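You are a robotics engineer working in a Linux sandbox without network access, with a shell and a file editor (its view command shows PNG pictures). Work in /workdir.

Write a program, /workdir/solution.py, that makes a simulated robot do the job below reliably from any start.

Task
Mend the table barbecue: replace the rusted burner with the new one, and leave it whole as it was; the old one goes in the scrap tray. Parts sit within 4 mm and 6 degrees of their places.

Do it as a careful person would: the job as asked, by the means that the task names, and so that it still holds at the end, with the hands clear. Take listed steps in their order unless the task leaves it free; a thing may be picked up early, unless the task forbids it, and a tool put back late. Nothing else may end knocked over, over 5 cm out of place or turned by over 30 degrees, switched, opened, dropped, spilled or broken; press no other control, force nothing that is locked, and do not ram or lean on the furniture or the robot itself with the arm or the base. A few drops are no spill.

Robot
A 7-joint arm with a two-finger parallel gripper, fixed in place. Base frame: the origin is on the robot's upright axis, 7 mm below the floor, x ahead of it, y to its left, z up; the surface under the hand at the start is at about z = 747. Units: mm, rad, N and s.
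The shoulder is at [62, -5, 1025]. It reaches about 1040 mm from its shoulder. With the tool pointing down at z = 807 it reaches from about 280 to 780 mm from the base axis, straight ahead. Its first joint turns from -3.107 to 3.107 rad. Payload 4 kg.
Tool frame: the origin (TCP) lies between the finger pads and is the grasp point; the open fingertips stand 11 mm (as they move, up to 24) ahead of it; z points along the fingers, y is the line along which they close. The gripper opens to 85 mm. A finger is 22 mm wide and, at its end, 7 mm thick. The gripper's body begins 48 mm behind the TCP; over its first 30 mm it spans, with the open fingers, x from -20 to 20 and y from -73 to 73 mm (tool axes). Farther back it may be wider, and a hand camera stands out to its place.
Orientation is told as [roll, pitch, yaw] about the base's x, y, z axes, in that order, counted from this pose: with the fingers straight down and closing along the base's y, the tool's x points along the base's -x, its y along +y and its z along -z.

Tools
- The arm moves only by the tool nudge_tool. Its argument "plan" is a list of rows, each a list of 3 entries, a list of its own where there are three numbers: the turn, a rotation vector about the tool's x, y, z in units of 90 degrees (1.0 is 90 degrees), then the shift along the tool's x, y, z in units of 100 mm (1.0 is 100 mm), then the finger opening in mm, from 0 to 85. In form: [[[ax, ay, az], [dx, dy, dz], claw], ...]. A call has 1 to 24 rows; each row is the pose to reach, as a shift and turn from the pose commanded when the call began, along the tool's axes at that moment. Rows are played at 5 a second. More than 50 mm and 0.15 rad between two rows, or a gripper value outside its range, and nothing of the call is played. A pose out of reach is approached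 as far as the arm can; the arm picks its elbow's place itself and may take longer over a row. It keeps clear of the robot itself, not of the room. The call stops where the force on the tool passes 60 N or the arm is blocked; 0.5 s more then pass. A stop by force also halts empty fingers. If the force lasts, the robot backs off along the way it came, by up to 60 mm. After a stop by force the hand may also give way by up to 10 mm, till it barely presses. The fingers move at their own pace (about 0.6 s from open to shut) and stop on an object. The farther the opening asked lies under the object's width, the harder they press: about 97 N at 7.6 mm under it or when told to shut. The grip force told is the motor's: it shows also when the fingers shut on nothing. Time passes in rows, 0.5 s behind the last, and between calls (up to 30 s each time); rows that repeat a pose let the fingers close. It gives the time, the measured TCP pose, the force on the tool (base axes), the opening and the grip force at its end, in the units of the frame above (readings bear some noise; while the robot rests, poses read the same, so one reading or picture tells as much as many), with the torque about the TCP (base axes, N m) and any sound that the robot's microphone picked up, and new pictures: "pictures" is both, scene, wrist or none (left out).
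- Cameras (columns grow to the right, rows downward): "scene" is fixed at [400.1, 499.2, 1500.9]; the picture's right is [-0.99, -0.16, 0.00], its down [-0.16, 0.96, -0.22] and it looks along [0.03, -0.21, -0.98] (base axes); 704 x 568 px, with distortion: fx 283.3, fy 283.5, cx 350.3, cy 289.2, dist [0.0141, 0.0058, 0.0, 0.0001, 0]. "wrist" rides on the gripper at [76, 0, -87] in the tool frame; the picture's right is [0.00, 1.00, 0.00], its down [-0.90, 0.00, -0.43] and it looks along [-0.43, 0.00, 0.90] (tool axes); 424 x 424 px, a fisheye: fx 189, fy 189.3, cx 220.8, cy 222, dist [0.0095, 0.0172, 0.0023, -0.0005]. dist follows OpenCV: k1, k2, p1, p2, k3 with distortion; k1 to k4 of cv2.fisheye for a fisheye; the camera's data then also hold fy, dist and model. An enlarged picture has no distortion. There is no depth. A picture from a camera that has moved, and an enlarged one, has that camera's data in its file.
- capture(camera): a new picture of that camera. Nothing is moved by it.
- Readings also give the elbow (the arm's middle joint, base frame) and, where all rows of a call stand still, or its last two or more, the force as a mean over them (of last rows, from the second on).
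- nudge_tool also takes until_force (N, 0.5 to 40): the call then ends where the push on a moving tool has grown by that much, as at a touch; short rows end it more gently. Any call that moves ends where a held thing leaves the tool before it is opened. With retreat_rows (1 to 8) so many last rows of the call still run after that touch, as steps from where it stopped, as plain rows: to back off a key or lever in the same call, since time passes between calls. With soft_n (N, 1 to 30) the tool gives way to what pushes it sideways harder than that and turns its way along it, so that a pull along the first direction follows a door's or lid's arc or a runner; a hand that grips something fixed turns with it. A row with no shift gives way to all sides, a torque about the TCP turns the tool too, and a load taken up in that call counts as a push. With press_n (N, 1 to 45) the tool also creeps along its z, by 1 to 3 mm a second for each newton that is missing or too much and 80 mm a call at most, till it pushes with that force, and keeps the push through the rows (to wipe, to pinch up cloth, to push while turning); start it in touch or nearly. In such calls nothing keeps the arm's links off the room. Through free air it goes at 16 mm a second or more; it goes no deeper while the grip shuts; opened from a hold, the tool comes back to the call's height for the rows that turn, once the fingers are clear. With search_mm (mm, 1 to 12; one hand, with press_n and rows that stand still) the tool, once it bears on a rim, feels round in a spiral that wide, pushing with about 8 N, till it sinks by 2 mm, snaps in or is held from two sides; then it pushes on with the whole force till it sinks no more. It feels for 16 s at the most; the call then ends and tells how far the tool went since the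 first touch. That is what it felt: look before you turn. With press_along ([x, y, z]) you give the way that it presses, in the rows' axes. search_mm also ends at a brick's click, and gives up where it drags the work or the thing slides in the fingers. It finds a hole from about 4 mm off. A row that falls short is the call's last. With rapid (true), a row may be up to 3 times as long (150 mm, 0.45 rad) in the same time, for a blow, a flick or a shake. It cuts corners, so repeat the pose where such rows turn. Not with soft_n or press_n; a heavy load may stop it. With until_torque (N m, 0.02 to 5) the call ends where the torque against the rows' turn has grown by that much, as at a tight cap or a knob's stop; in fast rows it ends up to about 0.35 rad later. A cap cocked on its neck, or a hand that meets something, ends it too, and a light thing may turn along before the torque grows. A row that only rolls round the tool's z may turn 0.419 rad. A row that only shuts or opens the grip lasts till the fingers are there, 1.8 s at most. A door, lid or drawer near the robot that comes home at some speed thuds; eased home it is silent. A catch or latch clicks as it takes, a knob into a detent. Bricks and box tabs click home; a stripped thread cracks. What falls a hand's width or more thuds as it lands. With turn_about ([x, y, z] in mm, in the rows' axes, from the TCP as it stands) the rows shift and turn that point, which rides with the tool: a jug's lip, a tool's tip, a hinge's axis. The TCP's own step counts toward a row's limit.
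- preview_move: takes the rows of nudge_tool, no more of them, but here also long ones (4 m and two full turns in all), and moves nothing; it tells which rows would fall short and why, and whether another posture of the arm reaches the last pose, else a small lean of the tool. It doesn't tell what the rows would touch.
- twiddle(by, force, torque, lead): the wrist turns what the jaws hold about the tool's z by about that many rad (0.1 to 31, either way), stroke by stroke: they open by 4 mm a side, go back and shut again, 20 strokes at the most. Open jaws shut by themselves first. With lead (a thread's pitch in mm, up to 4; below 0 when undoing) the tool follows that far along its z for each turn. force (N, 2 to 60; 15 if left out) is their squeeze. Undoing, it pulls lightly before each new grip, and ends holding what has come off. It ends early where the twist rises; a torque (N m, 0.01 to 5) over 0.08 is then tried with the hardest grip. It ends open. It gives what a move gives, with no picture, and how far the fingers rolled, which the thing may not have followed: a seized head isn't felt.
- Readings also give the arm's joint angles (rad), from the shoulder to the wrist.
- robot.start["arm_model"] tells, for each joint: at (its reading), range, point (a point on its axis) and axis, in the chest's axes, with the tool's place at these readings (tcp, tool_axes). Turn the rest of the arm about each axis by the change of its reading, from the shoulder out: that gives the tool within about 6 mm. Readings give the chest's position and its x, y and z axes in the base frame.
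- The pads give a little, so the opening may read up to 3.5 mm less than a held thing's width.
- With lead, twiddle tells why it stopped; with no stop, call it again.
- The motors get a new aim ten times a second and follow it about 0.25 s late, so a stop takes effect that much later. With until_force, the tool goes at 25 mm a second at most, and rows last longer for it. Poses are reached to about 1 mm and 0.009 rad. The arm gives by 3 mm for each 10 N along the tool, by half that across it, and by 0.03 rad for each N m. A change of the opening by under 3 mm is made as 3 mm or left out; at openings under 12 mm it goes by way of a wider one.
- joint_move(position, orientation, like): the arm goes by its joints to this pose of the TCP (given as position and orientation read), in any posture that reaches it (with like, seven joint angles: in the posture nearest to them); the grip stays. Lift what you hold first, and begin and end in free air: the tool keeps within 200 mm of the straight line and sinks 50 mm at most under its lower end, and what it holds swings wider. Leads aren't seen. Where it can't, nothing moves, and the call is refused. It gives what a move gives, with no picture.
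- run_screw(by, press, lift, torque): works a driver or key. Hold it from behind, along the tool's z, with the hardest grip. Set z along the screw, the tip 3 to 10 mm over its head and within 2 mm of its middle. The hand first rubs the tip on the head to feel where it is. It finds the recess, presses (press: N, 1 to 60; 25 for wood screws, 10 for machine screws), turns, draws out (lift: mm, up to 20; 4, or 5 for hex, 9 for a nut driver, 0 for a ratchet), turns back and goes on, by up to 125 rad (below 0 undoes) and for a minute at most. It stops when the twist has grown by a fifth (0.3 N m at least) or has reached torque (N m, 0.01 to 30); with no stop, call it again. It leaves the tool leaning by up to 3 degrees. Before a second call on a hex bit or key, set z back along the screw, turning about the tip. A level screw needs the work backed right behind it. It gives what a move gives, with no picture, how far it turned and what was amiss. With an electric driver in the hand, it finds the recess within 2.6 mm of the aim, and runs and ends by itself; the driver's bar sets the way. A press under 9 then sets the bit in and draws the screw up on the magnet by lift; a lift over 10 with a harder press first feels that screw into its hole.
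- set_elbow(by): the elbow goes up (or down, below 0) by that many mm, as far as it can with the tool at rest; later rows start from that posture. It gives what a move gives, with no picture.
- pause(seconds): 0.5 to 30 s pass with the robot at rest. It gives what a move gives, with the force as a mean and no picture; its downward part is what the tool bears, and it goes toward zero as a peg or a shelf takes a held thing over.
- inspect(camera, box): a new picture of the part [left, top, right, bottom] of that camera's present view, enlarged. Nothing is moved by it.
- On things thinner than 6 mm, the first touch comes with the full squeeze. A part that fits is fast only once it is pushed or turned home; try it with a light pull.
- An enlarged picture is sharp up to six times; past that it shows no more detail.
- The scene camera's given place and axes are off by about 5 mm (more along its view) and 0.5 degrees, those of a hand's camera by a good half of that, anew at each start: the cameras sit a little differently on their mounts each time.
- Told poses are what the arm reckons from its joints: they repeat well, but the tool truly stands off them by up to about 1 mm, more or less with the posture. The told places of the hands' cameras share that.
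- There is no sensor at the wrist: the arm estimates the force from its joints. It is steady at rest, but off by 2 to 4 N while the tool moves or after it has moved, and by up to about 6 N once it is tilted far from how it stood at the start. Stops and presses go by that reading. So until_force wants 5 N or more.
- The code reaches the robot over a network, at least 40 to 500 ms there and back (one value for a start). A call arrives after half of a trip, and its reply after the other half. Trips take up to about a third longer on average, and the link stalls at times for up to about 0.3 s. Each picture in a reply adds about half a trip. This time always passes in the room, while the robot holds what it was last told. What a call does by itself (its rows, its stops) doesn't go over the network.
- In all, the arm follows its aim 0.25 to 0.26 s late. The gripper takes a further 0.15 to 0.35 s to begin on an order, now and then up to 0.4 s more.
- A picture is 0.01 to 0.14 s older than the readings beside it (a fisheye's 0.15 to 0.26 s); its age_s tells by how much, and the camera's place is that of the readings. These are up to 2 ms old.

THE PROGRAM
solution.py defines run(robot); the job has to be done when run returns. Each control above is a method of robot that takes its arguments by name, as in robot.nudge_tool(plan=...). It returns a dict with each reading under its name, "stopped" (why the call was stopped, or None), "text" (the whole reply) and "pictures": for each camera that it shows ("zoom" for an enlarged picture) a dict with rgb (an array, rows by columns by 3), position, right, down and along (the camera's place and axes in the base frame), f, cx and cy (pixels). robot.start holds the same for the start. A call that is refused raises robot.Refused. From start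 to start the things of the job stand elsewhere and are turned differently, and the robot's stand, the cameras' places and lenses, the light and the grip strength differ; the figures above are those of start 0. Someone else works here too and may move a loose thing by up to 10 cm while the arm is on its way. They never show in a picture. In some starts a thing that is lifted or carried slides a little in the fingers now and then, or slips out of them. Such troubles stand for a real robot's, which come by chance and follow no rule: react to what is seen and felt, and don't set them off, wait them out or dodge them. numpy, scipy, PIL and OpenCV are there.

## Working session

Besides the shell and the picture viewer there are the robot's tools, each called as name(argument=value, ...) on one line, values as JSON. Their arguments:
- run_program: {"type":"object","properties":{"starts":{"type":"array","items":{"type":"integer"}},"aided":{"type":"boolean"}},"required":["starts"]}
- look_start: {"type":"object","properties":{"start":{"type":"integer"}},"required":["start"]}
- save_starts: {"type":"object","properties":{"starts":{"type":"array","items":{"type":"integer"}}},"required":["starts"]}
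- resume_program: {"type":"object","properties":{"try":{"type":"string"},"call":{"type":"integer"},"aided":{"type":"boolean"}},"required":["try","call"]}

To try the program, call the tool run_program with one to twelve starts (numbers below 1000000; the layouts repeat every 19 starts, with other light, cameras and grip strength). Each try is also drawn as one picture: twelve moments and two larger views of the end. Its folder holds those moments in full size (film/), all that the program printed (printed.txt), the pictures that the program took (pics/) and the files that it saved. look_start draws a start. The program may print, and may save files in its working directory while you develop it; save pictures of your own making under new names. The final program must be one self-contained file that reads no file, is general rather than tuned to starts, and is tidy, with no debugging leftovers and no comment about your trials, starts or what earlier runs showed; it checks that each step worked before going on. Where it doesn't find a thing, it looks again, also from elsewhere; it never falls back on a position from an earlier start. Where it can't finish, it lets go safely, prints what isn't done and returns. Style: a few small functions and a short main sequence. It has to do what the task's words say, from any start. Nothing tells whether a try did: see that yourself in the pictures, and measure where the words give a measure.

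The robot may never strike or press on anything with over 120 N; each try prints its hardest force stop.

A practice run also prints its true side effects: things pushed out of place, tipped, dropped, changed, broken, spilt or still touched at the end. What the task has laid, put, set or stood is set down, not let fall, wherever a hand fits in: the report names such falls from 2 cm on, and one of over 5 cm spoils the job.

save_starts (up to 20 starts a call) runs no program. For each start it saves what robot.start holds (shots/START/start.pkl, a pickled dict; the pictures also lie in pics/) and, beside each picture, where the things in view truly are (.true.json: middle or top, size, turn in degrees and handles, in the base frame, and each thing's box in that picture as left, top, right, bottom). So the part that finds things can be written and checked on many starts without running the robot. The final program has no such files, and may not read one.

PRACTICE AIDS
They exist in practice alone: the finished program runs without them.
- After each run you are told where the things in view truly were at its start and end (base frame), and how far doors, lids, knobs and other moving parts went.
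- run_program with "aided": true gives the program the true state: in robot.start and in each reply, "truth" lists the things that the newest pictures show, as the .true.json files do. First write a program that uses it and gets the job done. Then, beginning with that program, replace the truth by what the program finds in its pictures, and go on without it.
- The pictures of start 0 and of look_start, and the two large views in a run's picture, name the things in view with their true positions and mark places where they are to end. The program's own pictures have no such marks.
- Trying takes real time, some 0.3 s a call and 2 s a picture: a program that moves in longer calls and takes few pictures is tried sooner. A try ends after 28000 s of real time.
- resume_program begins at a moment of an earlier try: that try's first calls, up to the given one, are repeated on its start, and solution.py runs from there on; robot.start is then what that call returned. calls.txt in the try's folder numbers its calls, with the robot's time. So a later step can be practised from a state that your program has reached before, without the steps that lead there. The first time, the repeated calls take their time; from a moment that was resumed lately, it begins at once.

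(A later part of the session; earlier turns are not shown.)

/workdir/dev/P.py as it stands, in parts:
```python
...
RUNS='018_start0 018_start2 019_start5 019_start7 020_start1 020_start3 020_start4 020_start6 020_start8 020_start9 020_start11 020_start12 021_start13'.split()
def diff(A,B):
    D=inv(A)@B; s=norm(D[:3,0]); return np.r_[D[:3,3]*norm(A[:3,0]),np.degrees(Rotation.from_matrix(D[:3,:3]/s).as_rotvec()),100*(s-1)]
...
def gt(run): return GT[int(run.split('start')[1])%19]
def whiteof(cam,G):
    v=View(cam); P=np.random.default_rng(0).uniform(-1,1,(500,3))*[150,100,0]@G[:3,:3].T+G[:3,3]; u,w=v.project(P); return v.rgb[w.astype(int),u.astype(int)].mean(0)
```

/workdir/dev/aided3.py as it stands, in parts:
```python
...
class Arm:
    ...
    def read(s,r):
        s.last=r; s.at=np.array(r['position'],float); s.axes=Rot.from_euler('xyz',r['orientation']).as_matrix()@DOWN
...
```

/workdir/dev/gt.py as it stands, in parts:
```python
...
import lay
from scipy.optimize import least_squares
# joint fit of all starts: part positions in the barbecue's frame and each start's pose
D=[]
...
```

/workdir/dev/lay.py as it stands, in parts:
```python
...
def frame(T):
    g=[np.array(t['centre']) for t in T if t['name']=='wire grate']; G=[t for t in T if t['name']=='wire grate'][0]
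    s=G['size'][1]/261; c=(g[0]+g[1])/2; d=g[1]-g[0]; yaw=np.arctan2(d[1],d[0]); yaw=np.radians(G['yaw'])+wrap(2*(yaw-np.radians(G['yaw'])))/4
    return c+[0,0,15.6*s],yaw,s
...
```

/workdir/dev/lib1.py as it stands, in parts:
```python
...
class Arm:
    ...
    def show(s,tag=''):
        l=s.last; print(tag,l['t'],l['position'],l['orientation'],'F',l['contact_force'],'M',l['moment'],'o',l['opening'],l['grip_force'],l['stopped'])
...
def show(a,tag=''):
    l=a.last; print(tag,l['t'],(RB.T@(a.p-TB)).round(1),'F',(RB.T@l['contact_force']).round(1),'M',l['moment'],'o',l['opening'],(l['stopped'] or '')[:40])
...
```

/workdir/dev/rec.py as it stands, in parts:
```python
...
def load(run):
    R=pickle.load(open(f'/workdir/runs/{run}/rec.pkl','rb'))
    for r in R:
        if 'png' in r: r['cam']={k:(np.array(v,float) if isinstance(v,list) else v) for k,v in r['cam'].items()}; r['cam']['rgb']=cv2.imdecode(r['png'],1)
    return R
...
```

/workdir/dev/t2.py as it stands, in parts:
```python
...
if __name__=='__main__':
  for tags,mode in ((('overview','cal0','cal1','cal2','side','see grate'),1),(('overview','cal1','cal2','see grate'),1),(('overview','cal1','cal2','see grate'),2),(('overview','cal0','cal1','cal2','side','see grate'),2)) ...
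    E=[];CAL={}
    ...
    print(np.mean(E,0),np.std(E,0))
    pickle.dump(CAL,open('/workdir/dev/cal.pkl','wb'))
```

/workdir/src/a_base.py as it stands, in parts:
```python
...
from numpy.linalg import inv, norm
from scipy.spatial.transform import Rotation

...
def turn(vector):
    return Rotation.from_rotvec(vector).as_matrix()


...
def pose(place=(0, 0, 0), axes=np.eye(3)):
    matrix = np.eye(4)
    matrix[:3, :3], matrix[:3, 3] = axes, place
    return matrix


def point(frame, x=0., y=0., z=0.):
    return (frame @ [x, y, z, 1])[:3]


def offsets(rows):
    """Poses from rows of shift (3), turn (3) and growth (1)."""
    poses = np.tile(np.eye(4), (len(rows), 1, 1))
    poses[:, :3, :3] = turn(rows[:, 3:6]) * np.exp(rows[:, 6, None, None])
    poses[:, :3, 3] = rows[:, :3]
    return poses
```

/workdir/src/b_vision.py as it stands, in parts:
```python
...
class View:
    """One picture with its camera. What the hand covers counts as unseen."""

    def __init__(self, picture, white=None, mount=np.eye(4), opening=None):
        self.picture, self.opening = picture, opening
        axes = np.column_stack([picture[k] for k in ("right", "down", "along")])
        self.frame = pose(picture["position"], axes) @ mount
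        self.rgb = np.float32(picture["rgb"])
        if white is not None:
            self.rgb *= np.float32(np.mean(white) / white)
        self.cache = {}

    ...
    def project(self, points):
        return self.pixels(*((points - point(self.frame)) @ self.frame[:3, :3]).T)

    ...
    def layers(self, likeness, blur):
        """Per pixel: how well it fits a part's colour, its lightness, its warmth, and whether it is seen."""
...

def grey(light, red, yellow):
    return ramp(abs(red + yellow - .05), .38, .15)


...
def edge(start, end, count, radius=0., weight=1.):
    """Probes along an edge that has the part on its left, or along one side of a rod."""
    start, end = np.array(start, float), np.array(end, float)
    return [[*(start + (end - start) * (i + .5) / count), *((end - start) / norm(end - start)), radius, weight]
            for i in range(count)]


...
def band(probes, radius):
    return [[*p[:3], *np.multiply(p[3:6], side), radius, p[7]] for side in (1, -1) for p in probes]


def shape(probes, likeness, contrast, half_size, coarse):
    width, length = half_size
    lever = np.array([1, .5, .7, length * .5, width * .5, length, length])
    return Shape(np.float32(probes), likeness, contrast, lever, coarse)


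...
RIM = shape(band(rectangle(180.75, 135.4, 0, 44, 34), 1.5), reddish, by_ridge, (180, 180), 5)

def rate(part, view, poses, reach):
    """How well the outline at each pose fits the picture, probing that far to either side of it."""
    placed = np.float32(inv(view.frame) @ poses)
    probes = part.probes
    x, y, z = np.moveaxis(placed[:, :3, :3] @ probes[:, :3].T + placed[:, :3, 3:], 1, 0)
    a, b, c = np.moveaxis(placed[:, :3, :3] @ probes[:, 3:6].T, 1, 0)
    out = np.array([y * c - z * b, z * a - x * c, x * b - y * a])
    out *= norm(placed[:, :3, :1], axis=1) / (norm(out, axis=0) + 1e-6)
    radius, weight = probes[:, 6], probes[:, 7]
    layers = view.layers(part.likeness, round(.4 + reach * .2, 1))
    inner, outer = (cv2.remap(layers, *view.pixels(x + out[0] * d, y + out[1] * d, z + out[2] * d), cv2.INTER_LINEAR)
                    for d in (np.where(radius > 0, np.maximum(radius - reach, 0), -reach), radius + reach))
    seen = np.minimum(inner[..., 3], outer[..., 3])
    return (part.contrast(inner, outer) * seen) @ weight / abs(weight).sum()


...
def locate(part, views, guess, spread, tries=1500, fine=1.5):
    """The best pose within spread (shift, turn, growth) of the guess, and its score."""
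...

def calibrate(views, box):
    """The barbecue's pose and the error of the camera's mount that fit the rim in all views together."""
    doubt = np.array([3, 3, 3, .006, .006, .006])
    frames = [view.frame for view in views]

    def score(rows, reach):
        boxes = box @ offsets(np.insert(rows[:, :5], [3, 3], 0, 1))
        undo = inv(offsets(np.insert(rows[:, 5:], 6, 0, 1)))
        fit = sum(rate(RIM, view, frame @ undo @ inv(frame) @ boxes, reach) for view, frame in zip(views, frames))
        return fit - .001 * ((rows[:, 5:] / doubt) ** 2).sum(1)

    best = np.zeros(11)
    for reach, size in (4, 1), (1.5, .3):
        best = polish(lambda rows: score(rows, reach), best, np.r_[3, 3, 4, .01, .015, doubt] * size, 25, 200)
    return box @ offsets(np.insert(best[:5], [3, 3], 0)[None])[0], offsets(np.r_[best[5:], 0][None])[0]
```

View /workdir/pics/a.png

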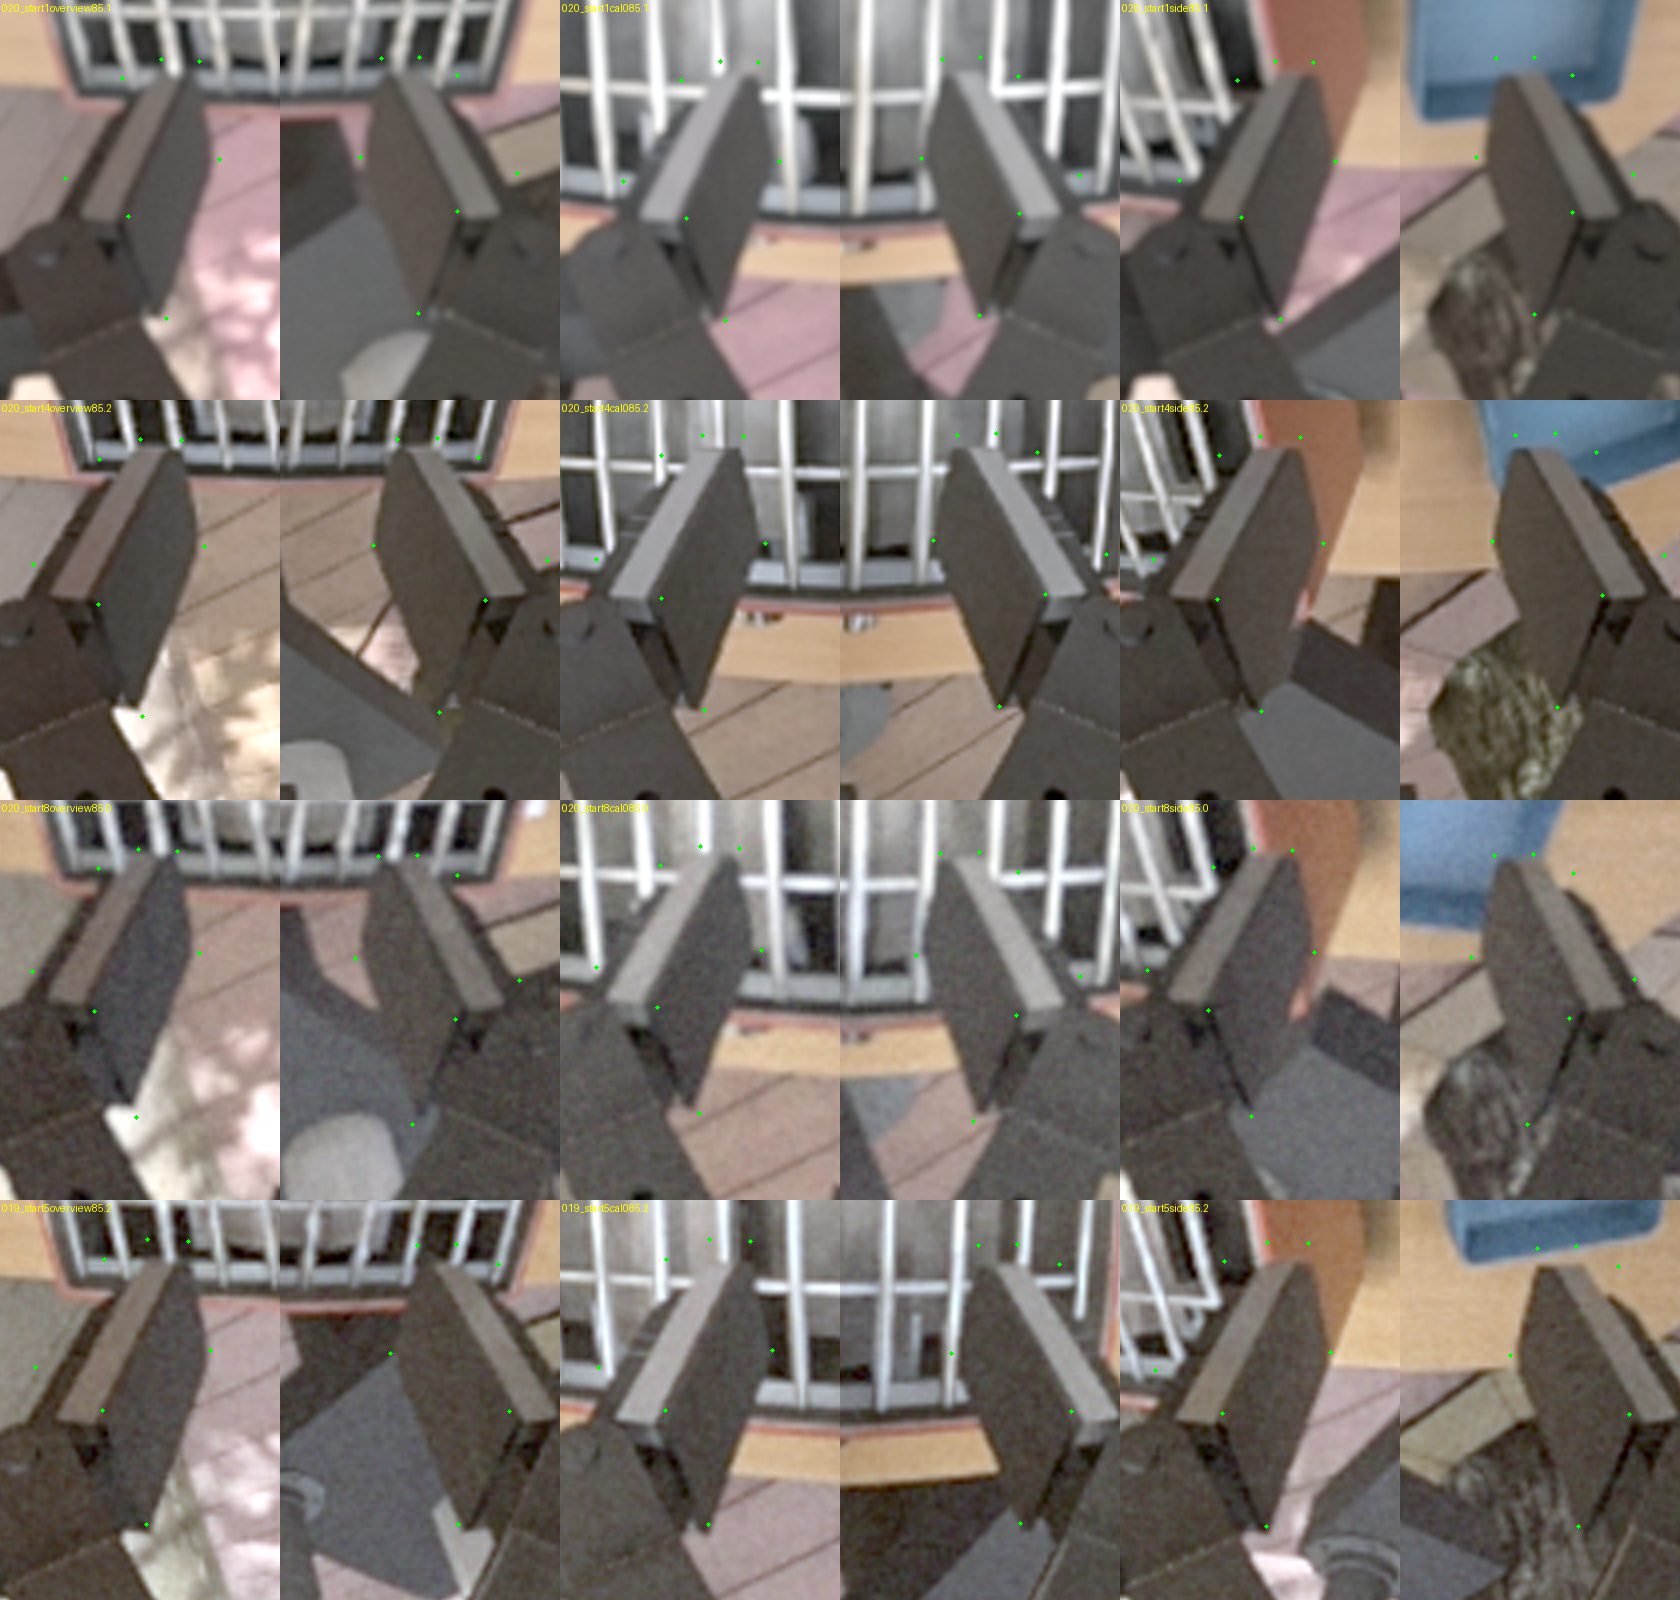

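```bash
cd /workdir; cat > dev/t.py <<'E'
from P import *
CAL=pickle.load(open('/workdir/dev/cal.pkl','rb'))
C=[]
for run in RUNS:
    for r in load(run)[:8]:
        if 'dist' in r['cam']: C.append(inv(pose(r['at'],r['axes']))@View(r['cam']).frame)
C=np.array(C); np.set_printoptions(precision=4); print(C.mean(0),C.std(0)); np.set_printoptions(precision=2)
CAM=C.mean(0)
def pads(y0,y1,z0,z1):
    out=[]
    for a,b in ((y0,y1),(-y1,-y0)):
        out+=edge((11,a,z1),(11,a,z0),10)+edge((11,b,z0),(11,b,z1),10)+edge((11,a,z0),(11,b,z0),4)
    return out
def by_shade(i,o): return np.tanh((i[...,1]-o[...,1])*2)
def anything(l,r,y): return l*0+1
for dims in (43,48.5,-26.5,6),(43,48,-26.5,6):
  for tags in ('overview','cal0'),('overview','side','see grate'):
    PADS=shape(pads(*dims),anything,by_shade,(50,20),2.5); E=[]
    for run in RUNS:
        R=load(run); white,T,M=CAL[run]; V=[]
        for t in tags:
            r=[r for r in R if r['tag']==t][0]; v=View(r['cam'],white); v.frame=CAM; V.append(v)
        F,q=locate(PADS,V,np.eye(4),[8,8,8],3000,.8); p=np.array([11,0,-10,1.]); d=(inv(CAM)@p-inv(CAM)@F@p)[:3]; pc=(inv(CAM)@p)[:3]; e=point(M,*pc)-pc; E.append(d-e)
        if dims[1]==48.5: print(run,d,e,d-e,round(q,2))
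    print(dims,tags,np.mean(E,0),np.std(E,0))
E
python3 dev/t.py
```

```text
[[  0.      -0.9025  -0.4307  76.1704]
 [  1.       0.0001  -0.0002  -0.9938]
 [  0.0002  -0.4307   0.9025 -86.7498]
 [  0.       0.       0.       1.    ]] [[0.0016 0.0005 0.0011 0.2854]
 [0.     0.0017 0.0013 0.3662]
 [0.0014 0.0011 0.0005 0.2949]
 [0.     0.     0.     0.    ]]
018_start0 [0.54 2.65 2.92] [-0.48  2.31  0.72] [1.02 0.34 2.2 ] 0.81
018_start2 [-1.49  0.46 -1.26] [-1.27  0.5  -1.79] [-0.22 -0.04  0.53] 0.83
019_start5 [-1.96  1.47  6.1 ] [-1.95  1.99  4.53] [-0.02 -0.52  1.57] 0.83
019_start7 [2.51 0.5  5.58] [2.36 0.45 3.58] [0.15 0.04 2.  ] 0.77
020_start1 [ 0.32 -1.85 -4.02] [-0.04 -1.82 -5.81] [ 0.36 -0.03  1.79] 0.73
020_start3 [ 1.53 -2.37  3.57] [ 0.85 -1.59  2.21] [ 0.68 -0.78  1.36] 0.79
020_start4 [0.63 3.18 2.39] [0.13 3.   1.32] [0.5  0.18 1.07] 0.83
020_start6 [-1.75  0.09  1.8 ] [-1.89  1.31  0.65] [ 0.14 -1.21  1.15] 0.81
020_start8 [2.52 1.53 0.59] [ 2.41 -0.45 -1.38] [0.11 1.98 1.97] 0.74
020_start9 [-0.42  1.27  1.86] [ 0.65 -0.15  1.1 ] [-1.06  1.42  0.76] 0.8
020_start11 [ 1.97 -1.82 -2.01] [ 3.88 -2.8  -2.95] [-1.91  0.98  0.94] 0.81
020_start12 [2.2  1.71 0.14] [ 1.42  2.12 -1.35] [ 0.77 -0.41  1.49] 0.75
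021_start13 [ 0.63  0.01 -0.87] [ 0.64 -0.22 -3.27] [-0.01  0.24  2.4 ] 0.83
(43, 48.5, -26.5, 6) ('overview', 'cal0') [0.04 0.17 1.48] [0.75 0.84 0.55]
018_start0 [0.48 2.71 2.88] [-0.48  2.31  0.72] [0.96 0.4  2.16] 0.8
018_start2 [-1.46  0.44 -1.11] [-1.27  0.5  -1.79] [-0.19 -0.06  0.68] 0.8
019_start5 [-1.93  1.46  6.11] [-1.95  1.99  4.53] [ 0.02 -0.53  1.58] 0.81
019_start7 [2.44 0.54 5.59] [2.36 0.45 3.58] [0.09 0.08 2.01] 0.75
020_start1 [ 0.32 -1.74 -3.95] [-0.04 -1.82 -5.81] [0.36 0.08 1.86] 0.72
020_start3 [ 1.49 -2.25  3.54] [ 0.85 -1.59  2.21] [ 0.64 -0.66  1.33] 0.78
020_start4 [0.61 3.23 2.61] [0.13 3.   1.32] [0.48 0.23 1.29] 0.82
020_start6 [-1.66  0.1   1.89] [-1.89  1.31  0.65] [ 0.22 -1.21  1.24] 0.79
020_start8 [2.47 1.63 0.57] [ 2.41 -0.45 -1.38] [0.05 2.08 1.95] 0.73
020_start9 [-0.48  1.28  1.95] [ 0.65 -0.15  1.1 ] [-1.12  1.43  0.85] 0.76
020_start11 [ 1.91 -1.77 -1.85] [ 3.88 -2.8  -2.95] [-1.96  1.03  1.1 ] 0.77
020_start12 [2.19 1.79 0.09] [ 1.42  2.12 -1.35] [ 0.77 -0.33  1.44] 0.73
021_start13 [ 0.65  0.06 -0.87] [ 0.64 -0.22 -3.27] [0.01 0.29 2.4 ] 0.83
(43, 48.5, -26.5, 6) ('overview', 'side', 'see grate') [0.02 0.22 1.53] [0.76 0.85 0.5 ]
(43, 48, -26.5, 6) ('overview', 'cal0') [0.04 0.34 1.96] [0.76 0.86 0.59]
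(43, 48, -26.5, 6) ('overview', 'side', 'see grate') [0.03 0.33 2.02] [0.76 0.87 0.52]
```

```bash
cd /workdir; python3 - <<'E'
s=open('src/b_vision.py').read()
a=s.index('def calibrate')
s=s[:a]+'''def rim_marks(view, box, reach):
    """Points of the rim, where the middle of its red band shows near each, and the way across the band."""
    places, ways = RIM.probes[:len(RIM.probes) // 2, :3], RIM.probes[:len(RIM.probes) // 2, 3:6]
    at = np.array(view.project(points(box, places)))
    along = np.array(view.project(points(box, places + ways))) - at
    along /= norm(along, axis=0)
    across = np.array([-along[1], along[0]])
    steps = np.arange(-reach, reach + .1, .25)
    lines = at[..., None] + across[..., None] * steps
    cuts = np.mean([cv2.remap(view.layers(reddish, .6), *np.float32(lines + along[..., None] * i), cv2.INTER_CUBIC)
                    for i in range(-2, 3)], 0)
    red, top = cuts[..., 0], cuts[..., 0].max(1)
    inside = (np.cross(ways, Z) * (point(inv(box) @ view.frame) - places)).sum(1) < 0
    good = inside & (cuts[..., 3].min(1) > .95) & (top > .4) & (red[:, [0, -1]].max(1) < .35 * top)
    weights = np.maximum(red - .6 * top[:, None], 1e-9)
    return places[good], (at + across * (weights @ steps) / weights.sum(1))[:, good], across[:, good]


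def fit_rim(views, box, doubt, tilt=1e-6):
    """The barbecue's pose, and the camera's turn about the fingers, that fit the rim in all views."""
    doubt = np.r_[np.maximum(doubt, 1e-6), [tilt] * 3]
    pivot = pose((0, 18, 98))

    def changed(x):
        box_row, turn_row = np.insert((x * doubt)[:5], [3, 3], 0), (x * doubt)[5:]
        return box @ offsets(box_row[None])[0], pivot @ pose(axes=turn(turn_row)) @ inv(pivot)

    def as_seen(view, x):
        moved, turned = changed(x)
        return view.frame @ inv(view.frame @ turned) @ moved

    def misses(x):
        return np.concatenate([x * .5] + [((view.project(points(as_seen(view, x), places)) - at) * across).sum(0)
                                          for view, (places, at, across) in zip(views, marks)])

    x = np.zeros(8)
    for reach in 7, 5:
        marks = [rim_marks(view, as_seen(view, x), reach) for view in views]
        x = least_squares(lambda y: misses(y - 9), x + 9, loss="soft_l1", f_scale=.4, diff_step=.002).x - 9
    return changed(x)


def find_mount(views):
    """The camera's shift from its told place, from where the open fingers show."""
    riding = [View(view.picture, mount=inv(view.frame) @ inv(view.hand) @ view.frame) for view in views]
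    fingers, _ = locate(PADS, riding, np.eye(4), [10, 10, 12], 3000, .8)
    return pose(-point(fingers) @ riding[0].frame[:3, :3])

'''
s=s.replace('''def rate(''','''PADS = shape([p for a, b in ((43.4, 49.1), (-49.1, -43.4)) for p in edge((11, a, 6), (11, a, -26.5), 10)
              + edge((11, b, -26.5), (11, b, 6), 10) + edge((11, a, -26.5), (11, b, -26.5), 4)],
             anything, by_lightness, (50, 20), 2.5)


def rate(''').replace('''def grey(''','''def anything(light, red, yellow):
    return np.ones_like(light)


def grey(''')
s=s.replace("mount=np.eye(4), opening=None):\n        self.picture, self.opening = picture, opening","mount=np.eye(4), opening=None, hand=None):\n        self.picture, self.opening, self.hand = picture, opening, hand")
open('src/b_vision.py','w').write(s)
s=open('src/a_base.py').read()
s=s.replace("from scipy.spatial","from scipy.optimize import least_squares\nfrom scipy.spatial").replace('''def offsets(''','''def points(frame, places):
    return places @ frame[:3, :3].T + frame[:3, 3]


def offsets(''')
open('src/a_base.py','w').write(s)
E
cat > dev/t2.py <<'E'
from P import *
for tags,touch in ((('overview','side','see grate'),0),(('overview','side','see grate'),1),(('overview','cal1','cal2','see grate'),1),(('overview','cal0','cal1','cal2','side','see grate'),0),(('overview','cal0','cal1','cal2','side','see grate'),1)):
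    E=[];CAL={}
    for run in RUNS+['021_start2','021_start6']:
        R=load(run); G=gt(run); white=whiteof(R[0]['cam'],G); rs=[r for r in [[r for r in R if r['tag']==t][:1] for t in tags] for r in r]
        mk=lambda M:[View(r['cam'],white,M,r['opening'],pose(r['at'],r['axes'])) for r in rs]
        M=find_mount(mk(np.eye(4))); V=mk(M)
        T,q=locate(RIM,V,G@offsets(np.array([[8,-6,5,0,0,.03,.03]]))[0],[20,20,20,0,0,.08,.1],4000)
        if touch: T[2,3]=G[2,3]
        T,N=fit_rim(V,T,[10,10,0 if touch else 10,.05,.05],.004); M=M@N; V=mk(M)
        if touch and len(tags)==3: print(run.ljust(12),diff(G,T)[[0,1,2,5,6]],'mount',diff(np.eye(4),M)[:6],round(q,2),np.array([rate(RIM,v,T[None],2)[0] for v in V]))
        CAL[run]=(white,T,M); E.append(diff(G,T))
    print(tags,touch,np.mean(E,0),np.std(E,0))
    pickle.dump(CAL,open('/workdir/dev/cal.pkl','wb'))
E
time python3 dev/t2.py
```

```text
('overview', 'side', 'see grate') 0 [-0.23 -0.5  -0.19  0.    0.   -0.02 -0.01] [0.92 0.7  1.45 0.   0.   0.21 0.74]
018_start0   [-0.09 -0.25  0.    0.16 -0.66] mount [-0.02  1.99  2.12 -0.22  0.3  -0.14] 0.32 [0.41 0.18 0.39]
018_start2   [ 0.06  0.11  0.   -0.06  0.12] mount [-1.65  0.39 -2.04  0.05 -0.19  0.24] 0.32 [0.44 0.23 0.43]
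019_start5   [-1.11 -1.94  0.   -0.13  0.1 ] mount [-2.03  0.4   5.48 -0.39 -0.07 -0.67] 0.3 [0.46 0.24 0.37]
019_start7   [ 0.05 -0.53  0.    0.27 -0.57] mount [ 2.57 -0.09  5.15 -0.13 -0.11 -0.22] 0.31 [0.47 0.19 0.38]
020_start1   [ 0.42 -0.35  0.   -0.15 -0.26] mount [-0.05 -1.83 -4.69  0.12  0.2   0.11] 0.28 [0.38 0.18 0.38]
020_start3   [ 0.96  0.75 -0.    0.05 -0.52] mount [ 1.81 -2.14  2.5   0.22  0.03  0.62] 0.26 [0.45 0.18 0.37]
020_start4   [ 0.8  -1.11  0.   -0.06  0.27] mount [ 0.33  2.08  1.81 -0.67  0.27  0.11] 0.32 [0.46 0.26 0.4 ]
020_start6   [-1.29 -1.57  0.   -0.47  0.07] mount [-1.69 -0.22  1.    0.01 -0.23  0.08] 0.35 [0.59 0.18 0.38]
020_start8   [-1.98 -0.75  0.    0.1   0.01] mount [ 2.08 -0.14 -0.29 -0.71  0.08 -0.53] 0.26 [0.37 0.12 0.34]
020_start9   [-0.02  0.28  0.    0.13 -0.14] mount [-1.16  0.92  1.1   0.04  0.28  0.26] 0.3 [0.47 0.21 0.35]
020_start11  [-1.88 -0.86 -0.   -0.3   0.83] mount [ 2.92 -2.43 -3.25 -0.29 -0.51  0.08] 0.28 [0.39 0.22 0.39]
020_start12  [-0.73  0.54  0.    0.22  0.02] mount [ 2.01  2.24 -0.92  0.46  0.06 -0.31] 0.29 [0.36 0.21 0.36]
021_start13  [-0.54 -0.33  0.    0.05 -0.58] mount [ 0.97 -0.69 -2.05 -0.19  0.22 -0.53] 0.3 [0.43 0.17 0.4 ]
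021_start2   [ 0.17 -0.19 -0.    0.07  0.13] mount [-1.13 -0.27 -2.17 -0.1  -0.17  0.12] 0.33 [0.43 0.24 0.45]
021_start6   [ 0.83 -1.22  0.   -0.24  0.1 ] mount [-2.   -0.01  0.92  0.09  0.09  0.14] 0.33 [0.59 0.19 0.32]
('overview', 'side', 'see grate') 1 [-0.29 -0.49  0.    0.    0.   -0.02 -0.07] [0.91 0.74 0.   0.   0.   0.2  0.38]
('overview', 'cal1', 'cal2', 'see grate') 1 [ 0.01 -0.07 -0.    0.    0.   -0.06 -0.19] [0.75 0.9  0.   0.   0.   0.29 0.2 ]
('overview', 'cal0', 'cal1', 'cal2', 'side', 'see grate') 0 [-0.03 -0.13 -0.43  0.    0.   -0.03 -0.04] [0.77 0.84 0.92 0.   0.   0.2  0.43]
('overview', 'cal0', 'cal1', 'cal2', 'side', 'see grate') 1 [ 0.   -0.09 -0.    0.    0.   -0.01 -0.22] [0.76 0.77 0.   0.   0.   0.17 0.21]
real	2m4.266s
user	2m25.671s
sys	0m8.161s
```

```bash
cd /workdir && ls . src dev && cat src/a_base.py src/b_vision.py
```

```text
.:
__pycache__
dev
pics
runs
shots
solution.py
src
start0

dev:
P.py
aided.py
aided2.py
aided3.py
cal.pkl
gt.pkl
gt.py
head.py
lay.py
lib0.py
lib1.py
m1.py
m2.py
meas.py
mont.py
q10.json
rec.py
t.py
t2.py
vis.py

src:
a_base.py
b_vision.py
"""Replace the rusted burner of the table barbecue, and put the barbecue together again.

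Every part is found by fitting its outline to pictures of the hand's camera. A pose is a 4 x 4
matrix that includes the part's scale. Model sizes are in mm at scale 1, in the barbecue's frame:
origin in the middle of the rim, x to the right, y to the back, z up. Parts lie along their y.
"""
from collections import namedtuple

import cv2
import numpy as np
from numpy.linalg import inv, norm
from scipy.optimize import least_squares
from scipy.spatial.transform import Rotation

X, Y, Z = np.eye(3)
RANDOM = np.random.default_rng(0)


# ---------------------------------------------------------------- geometry

def turn(vector):
    return Rotation.from_rotvec(vector).as_matrix()


def wrap(angle):
    return (angle + np.pi) % (2 * np.pi) - np.pi


def ramp(value, zero, one):
    return np.clip((value - zero) / (one - zero), 0, 1)


def pose(place=(0, 0, 0), axes=np.eye(3)):
    matrix = np.eye(4)
    matrix[:3, :3], matrix[:3, 3] = axes, place
    return matrix


def point(frame, x=0., y=0., z=0.):
    return (frame @ [x, y, z, 1])[:3]


def points(frame, places):
    return places @ frame[:3, :3].T + frame[:3, 3]


def offsets(rows):
    """Poses from rows of shift (3), turn (3) and growth (1)."""
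    poses = np.tile(np.eye(4), (len(rows), 1, 1))
    poses[:, :3, :3] = turn(rows[:, 3:6]) * np.exp(rows[:, 6, None, None])
    poses[:, :3, 3] = rows[:, :3]
    return poses


# ---------------------------------------------------------------- pictures

class View:
    """One picture with its camera. What the hand covers counts as unseen."""

    def __init__(self, picture, white=None, mount=np.eye(4), opening=None, hand=None):
        self.picture, self.opening, self.hand = picture, opening, hand
        axes = np.column_stack([picture[k] for k in ("right", "down", "along")])
        self.frame = pose(picture["position"], axes) @ mount
        self.rgb = np.float32(picture["rgb"])
        if white is not None:
            self.rgb *= np.float32(np.mean(white) / white)
        self.cache = {}

    def pixels(self, x, y, z):
        """Column and row of points given in the camera's axes."""
        lens = self.picture
        k = [np.float32(k) for k in lens.get("dist", (0, 0))]
        off = np.hypot(x, y) + 1e-6
        bend = np.arctan2(off, z)
        if lens.get("model") != "fisheye":
            bend = np.tan(np.minimum(bend, 1.2))
        gain = bend * (1 + bend ** 2 * (k[0] + k[1] * bend ** 2)) / off
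        return (np.float32(lens["cx"] + lens["f"] * gain * x),
                np.float32(lens["cy"] + lens.get("fy", lens["f"]) * gain * y))

    def project(self, points):
        return self.pixels(*((points - point(self.frame)) @ self.frame[:3, :3]).T)

    def mask(self):
        rows, columns = np.indices(self.rgb.shape[:2])
        if self.opening is None:
            return np.ones(rows.shape)
        aside = abs(columns - self.picture["cx"])
        fingers = (rows > 234 + self.opening / 7 + ramp(aside - self.opening * .7, 25, 150) * 90)
        between = (aside < self.opening * .66) & (rows < 328)
        return (np.hypot(rows - 212, columns - 212) < 206) & (between | ~fingers)

    def layers(self, likeness, blur):
        """Per pixel: how well it fits a part's colour, its lightness, its warmth, and whether it is seen."""
        if (likeness, blur) not in self.cache:
            red, green, blue = np.moveaxis(np.log(cv2.GaussianBlur(self.rgb, (0, 0), .6) + 6), 2, 0)
            light = (red + green + blue) / 3
            stack = np.float32(np.dstack([likeness(light, red - green, green - blue), light, red - blue]))
            self.cache[likeness, blur] = np.float32(np.dstack([cv2.GaussianBlur(stack, (0, 0), blur), self.mask()]))
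        return self.cache[likeness, blur]


def anything(light, red, yellow):
    return np.ones_like(light)


def grey(light, red, yellow):
    return ramp(abs(red + yellow - .05), .38, .15)


def reddish(light, red, yellow):
    return (np.exp(red) - 1 - (1 - np.exp(-yellow)) * 1.1) * np.exp(light - (red - yellow) / 3 - 4.2) * 3


def rusty(light, red, yellow):
    return ramp(red, .22, .45)


def blue(light, red, yellow):
    return ramp(red + yellow, 0, -.35)


def golden(light, red, yellow):
    return ramp(yellow - red, .1, .4) * ramp(yellow, .2, .45)


def striped(light, red, yellow):
    detail = abs(light - cv2.GaussianBlur(light, (0, 0), 3))
    return ramp(cv2.GaussianBlur(detail, (0, 0), 4), .11, .2)


def by_colour(inner, outer):
    return inner[..., 0] - outer[..., 0]


def by_ridge(inner, outer):
    return np.tanh(np.minimum(inner[..., 0], 1.5) - abs(outer[..., 0]))


def by_lightness(inner, outer):
    return np.tanh((inner[..., 1] - outer[..., 1]) * 1.5) * inner[..., 0]


def by_change(inner, outer):
    step = inner - outer
    return np.tanh(np.hypot(step[..., 1] * 2, step[..., 2] * 3)) * inner[..., 0]


# ---------------------------------------------------------------- outlines

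# probes: rows of place (3), direction (3), radius and weight; lever: mm of outline moved per unit of offset
Shape = namedtuple("Shape", "probes likeness contrast lever coarse")


def edge(start, end, count, radius=0., weight=1.):
    """Probes along an edge that has the part on its left, or along one side of a rod."""
    start, end = np.array(start, float), np.array(end, float)
    return [[*(start + (end - start) * (i + .5) / count), *((end - start) / norm(end - start)), radius, weight]
            for i in range(count)]


def rod(start, end, count, radius, weight=1.):
    return edge(start, end, count, radius, weight) + edge(end, start, count, radius, weight)


def rectangle(x, y, z, across, along, weight=1.):
    corners = [(x, -y, z), (x, y, z), (-x, y, z), (-x, -y, z)]
    return [p for i in range(4) for p in edge(corners[i], corners[(i + 1) % 4], (along, across)[i % 2], 0, weight)]


def band(probes, radius):
    return [[*p[:3], *np.multiply(p[3:6], side), radius, p[7]] for side in (1, -1) for p in probes]


def shape(probes, likeness, contrast, half_size, coarse):
    width, length = half_size
    lever = np.array([1, .5, .7, length * .5, width * .5, length, length])
    return Shape(np.float32(probes), likeness, contrast, lever, coarse)


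FIREBOX = shape(rectangle(179, 134, 0, 8, 6), striped, by_colour, (180, 180), 30)
RIM = shape(band(rectangle(180.75, 135.4, 0, 44, 34), 1.5), reddish, by_ridge, (180, 180), 5)


PADS = shape([p for a, b in ((43.4, 49.1), (-49.1, -43.4)) for p in edge((11, a, 6), (11, a, -26.5), 10)
              + edge((11, b, -26.5), (11, b, 6), 10) + edge((11, a, -26.5), (11, b, -26.5), 4)],
             anything, by_lightness, (50, 20), 2.5)


def rate(part, view, poses, reach):
    """How well the outline at each pose fits the picture, probing that far to either side of it."""
    placed = np.float32(inv(view.frame) @ poses)
    probes = part.probes
    x, y, z = np.moveaxis(placed[:, :3, :3] @ probes[:, :3].T + placed[:, :3, 3:], 1, 0)
    a, b, c = np.moveaxis(placed[:, :3, :3] @ probes[:, 3:6].T, 1, 0)
    out = np.array([y * c - z * b, z * a - x * c, x * b - y * a])
    out *= norm(placed[:, :3, :1], axis=1) / (norm(out, axis=0) + 1e-6)
    radius, weight = probes[:, 6], probes[:, 7]
    layers = view.layers(part.likeness, round(.4 + reach * .2, 1))
    inner, outer = (cv2.remap(layers, *view.pixels(x + out[0] * d, y + out[1] * d, z + out[2] * d), cv2.INTER_LINEAR)
                    for d in (np.where(radius > 0, np.maximum(radius - reach, 0), -reach), radius + reach))
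    seen = np.minimum(inner[..., 3], outer[..., 3])
    return (part.contrast(inner, outer) * seen) @ weight / abs(weight).sum()


def polish(score, best, spread, rounds=14, count=160):
    """Climb to the top of the score by sampling ever closer around the best samples."""
    cover = np.diag(spread ** 2)
    for _ in range(rounds):
        samples = RANDOM.multivariate_normal(best, cover, count, check_valid="ignore")
        elite = samples[np.argsort(-score(samples))[:count // 5]]
        cover = .3 * cover + .7 * (elite - best).T @ (elite - best) / len(elite)
        best = elite.mean(0)
    return best


def locate(part, views, guess, spread, tries=1500, fine=1.5):
    """The best pose within spread (shift, turn, growth) of the guess, and its score."""
    spread = np.r_[spread, np.zeros(7 - len(spread))]

    def score(rows, reach=fine):
        rows = np.clip(rows, -spread, spread)
        return np.concatenate([np.mean([rate(part, view, guess @ offsets(rows[i:i + 2000]), reach) for view in views], 0)
                               for i in range(0, len(rows), 2000)])

    rows = RANDOM.uniform(-1, 1, (tries, 7)) * spread
    rows = rows[np.argsort(-score(rows, part.coarse))[:max(6, int(tries ** .5 / 5))]]
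    for reach in np.geomspace(part.coarse, fine, 5).repeat(2):
        steps = RANDOM.standard_t(3, (len(rows), 40, 7)) * (RANDOM.random((len(rows), 40, 7)) < .5)
        steps[:, 0] = 0
        near = np.clip(rows[:, None] + steps * np.minimum(reach * .7 / part.lever, spread), -spread, spread)
        rows = near[np.arange(len(rows)), score(near.reshape(-1, 7), reach).reshape(-1, 40).argmax(1)]
    best = polish(score, rows[score(rows).argmax()], np.minimum(fine / part.lever, spread))
    best = np.clip(best, -spread, spread)[None]
    return guess @ offsets(best)[0], score(best)[0]


def rim_marks(view, box, reach):
    """Points of the rim, where the middle of its red band shows near each, and the way across the band."""
    places, ways = RIM.probes[:len(RIM.probes) // 2, :3], RIM.probes[:len(RIM.probes) // 2, 3:6]
    at = np.array(view.project(points(box, places)))
    along = np.array(view.project(points(box, places + ways))) - at
    along /= norm(along, axis=0)
    across = np.array([-along[1], along[0]])
    steps = np.arange(-reach, reach + .1, .25)
    lines = at[..., None] + across[..., None] * steps
    cuts = np.mean([cv2.remap(view.layers(reddish, .6), *np.float32(lines + along[..., None] * i), cv2.INTER_CUBIC)
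                    for i in range(-2, 3)], 0)
    red, top = cuts[..., 0], cuts[..., 0].max(1)
    inside = (np.cross(ways, Z) * (point(inv(box) @ view.frame) - places)).sum(1) < 0
    good = inside & (cuts[..., 3].min(1) > .95) & (top > .4) & (red[:, [0, -1]].max(1) < .35 * top)
    weights = np.maximum(red - .6 * top[:, None], 1e-9)
    return places[good], (at + across * (weights @ steps) / weights.sum(1))[:, good], across[:, good]


def fit_rim(views, box, doubt, tilt=1e-6):
    """The barbecue's pose, and the camera's turn about the fingers, that fit the rim in all views."""
    doubt = np.r_[np.maximum(doubt, 1e-6), [tilt] * 3]
    pivot = pose((0, 18, 98))

    def changed(x):
        box_row, turn_row = np.insert((x * doubt)[:5], [3, 3], 0), (x * doubt)[5:]
        return box @ offsets(box_row[None])[0], pivot @ pose(axes=turn(turn_row)) @ inv(pivot)

    def as_seen(view, x):
        moved, turned = changed(x)
        return view.frame @ inv(view.frame @ turned) @ moved

    def misses(x):
        return np.concatenate([x * .5] + [((view.project(points(as_seen(view, x), places)) - at) * across).sum(0)
                                          for view, (places, at, across) in zip(views, marks)])

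    x = np.zeros(8)
    for reach in 7, 5:
        marks = [rim_marks(view, as_seen(view, x), reach) for view in views]
        x = least_squares(lambda y: misses(y - 9), x + 9, loss="soft_l1", f_scale=.4, diff_step=.002).x - 9
    return changed(x)


def find_mount(views):
    """The camera's shift from its told place, from where the open fingers show."""
    riding = [View(view.picture, mount=inv(view.frame) @ inv(view.hand) @ view.frame) for view in views]
    fingers, _ = locate(PADS, riding, np.eye(4), [10, 10, 12], 3000, .8)
    return pose(-point(fingers) @ riding[0].frame[:3, :3])
```

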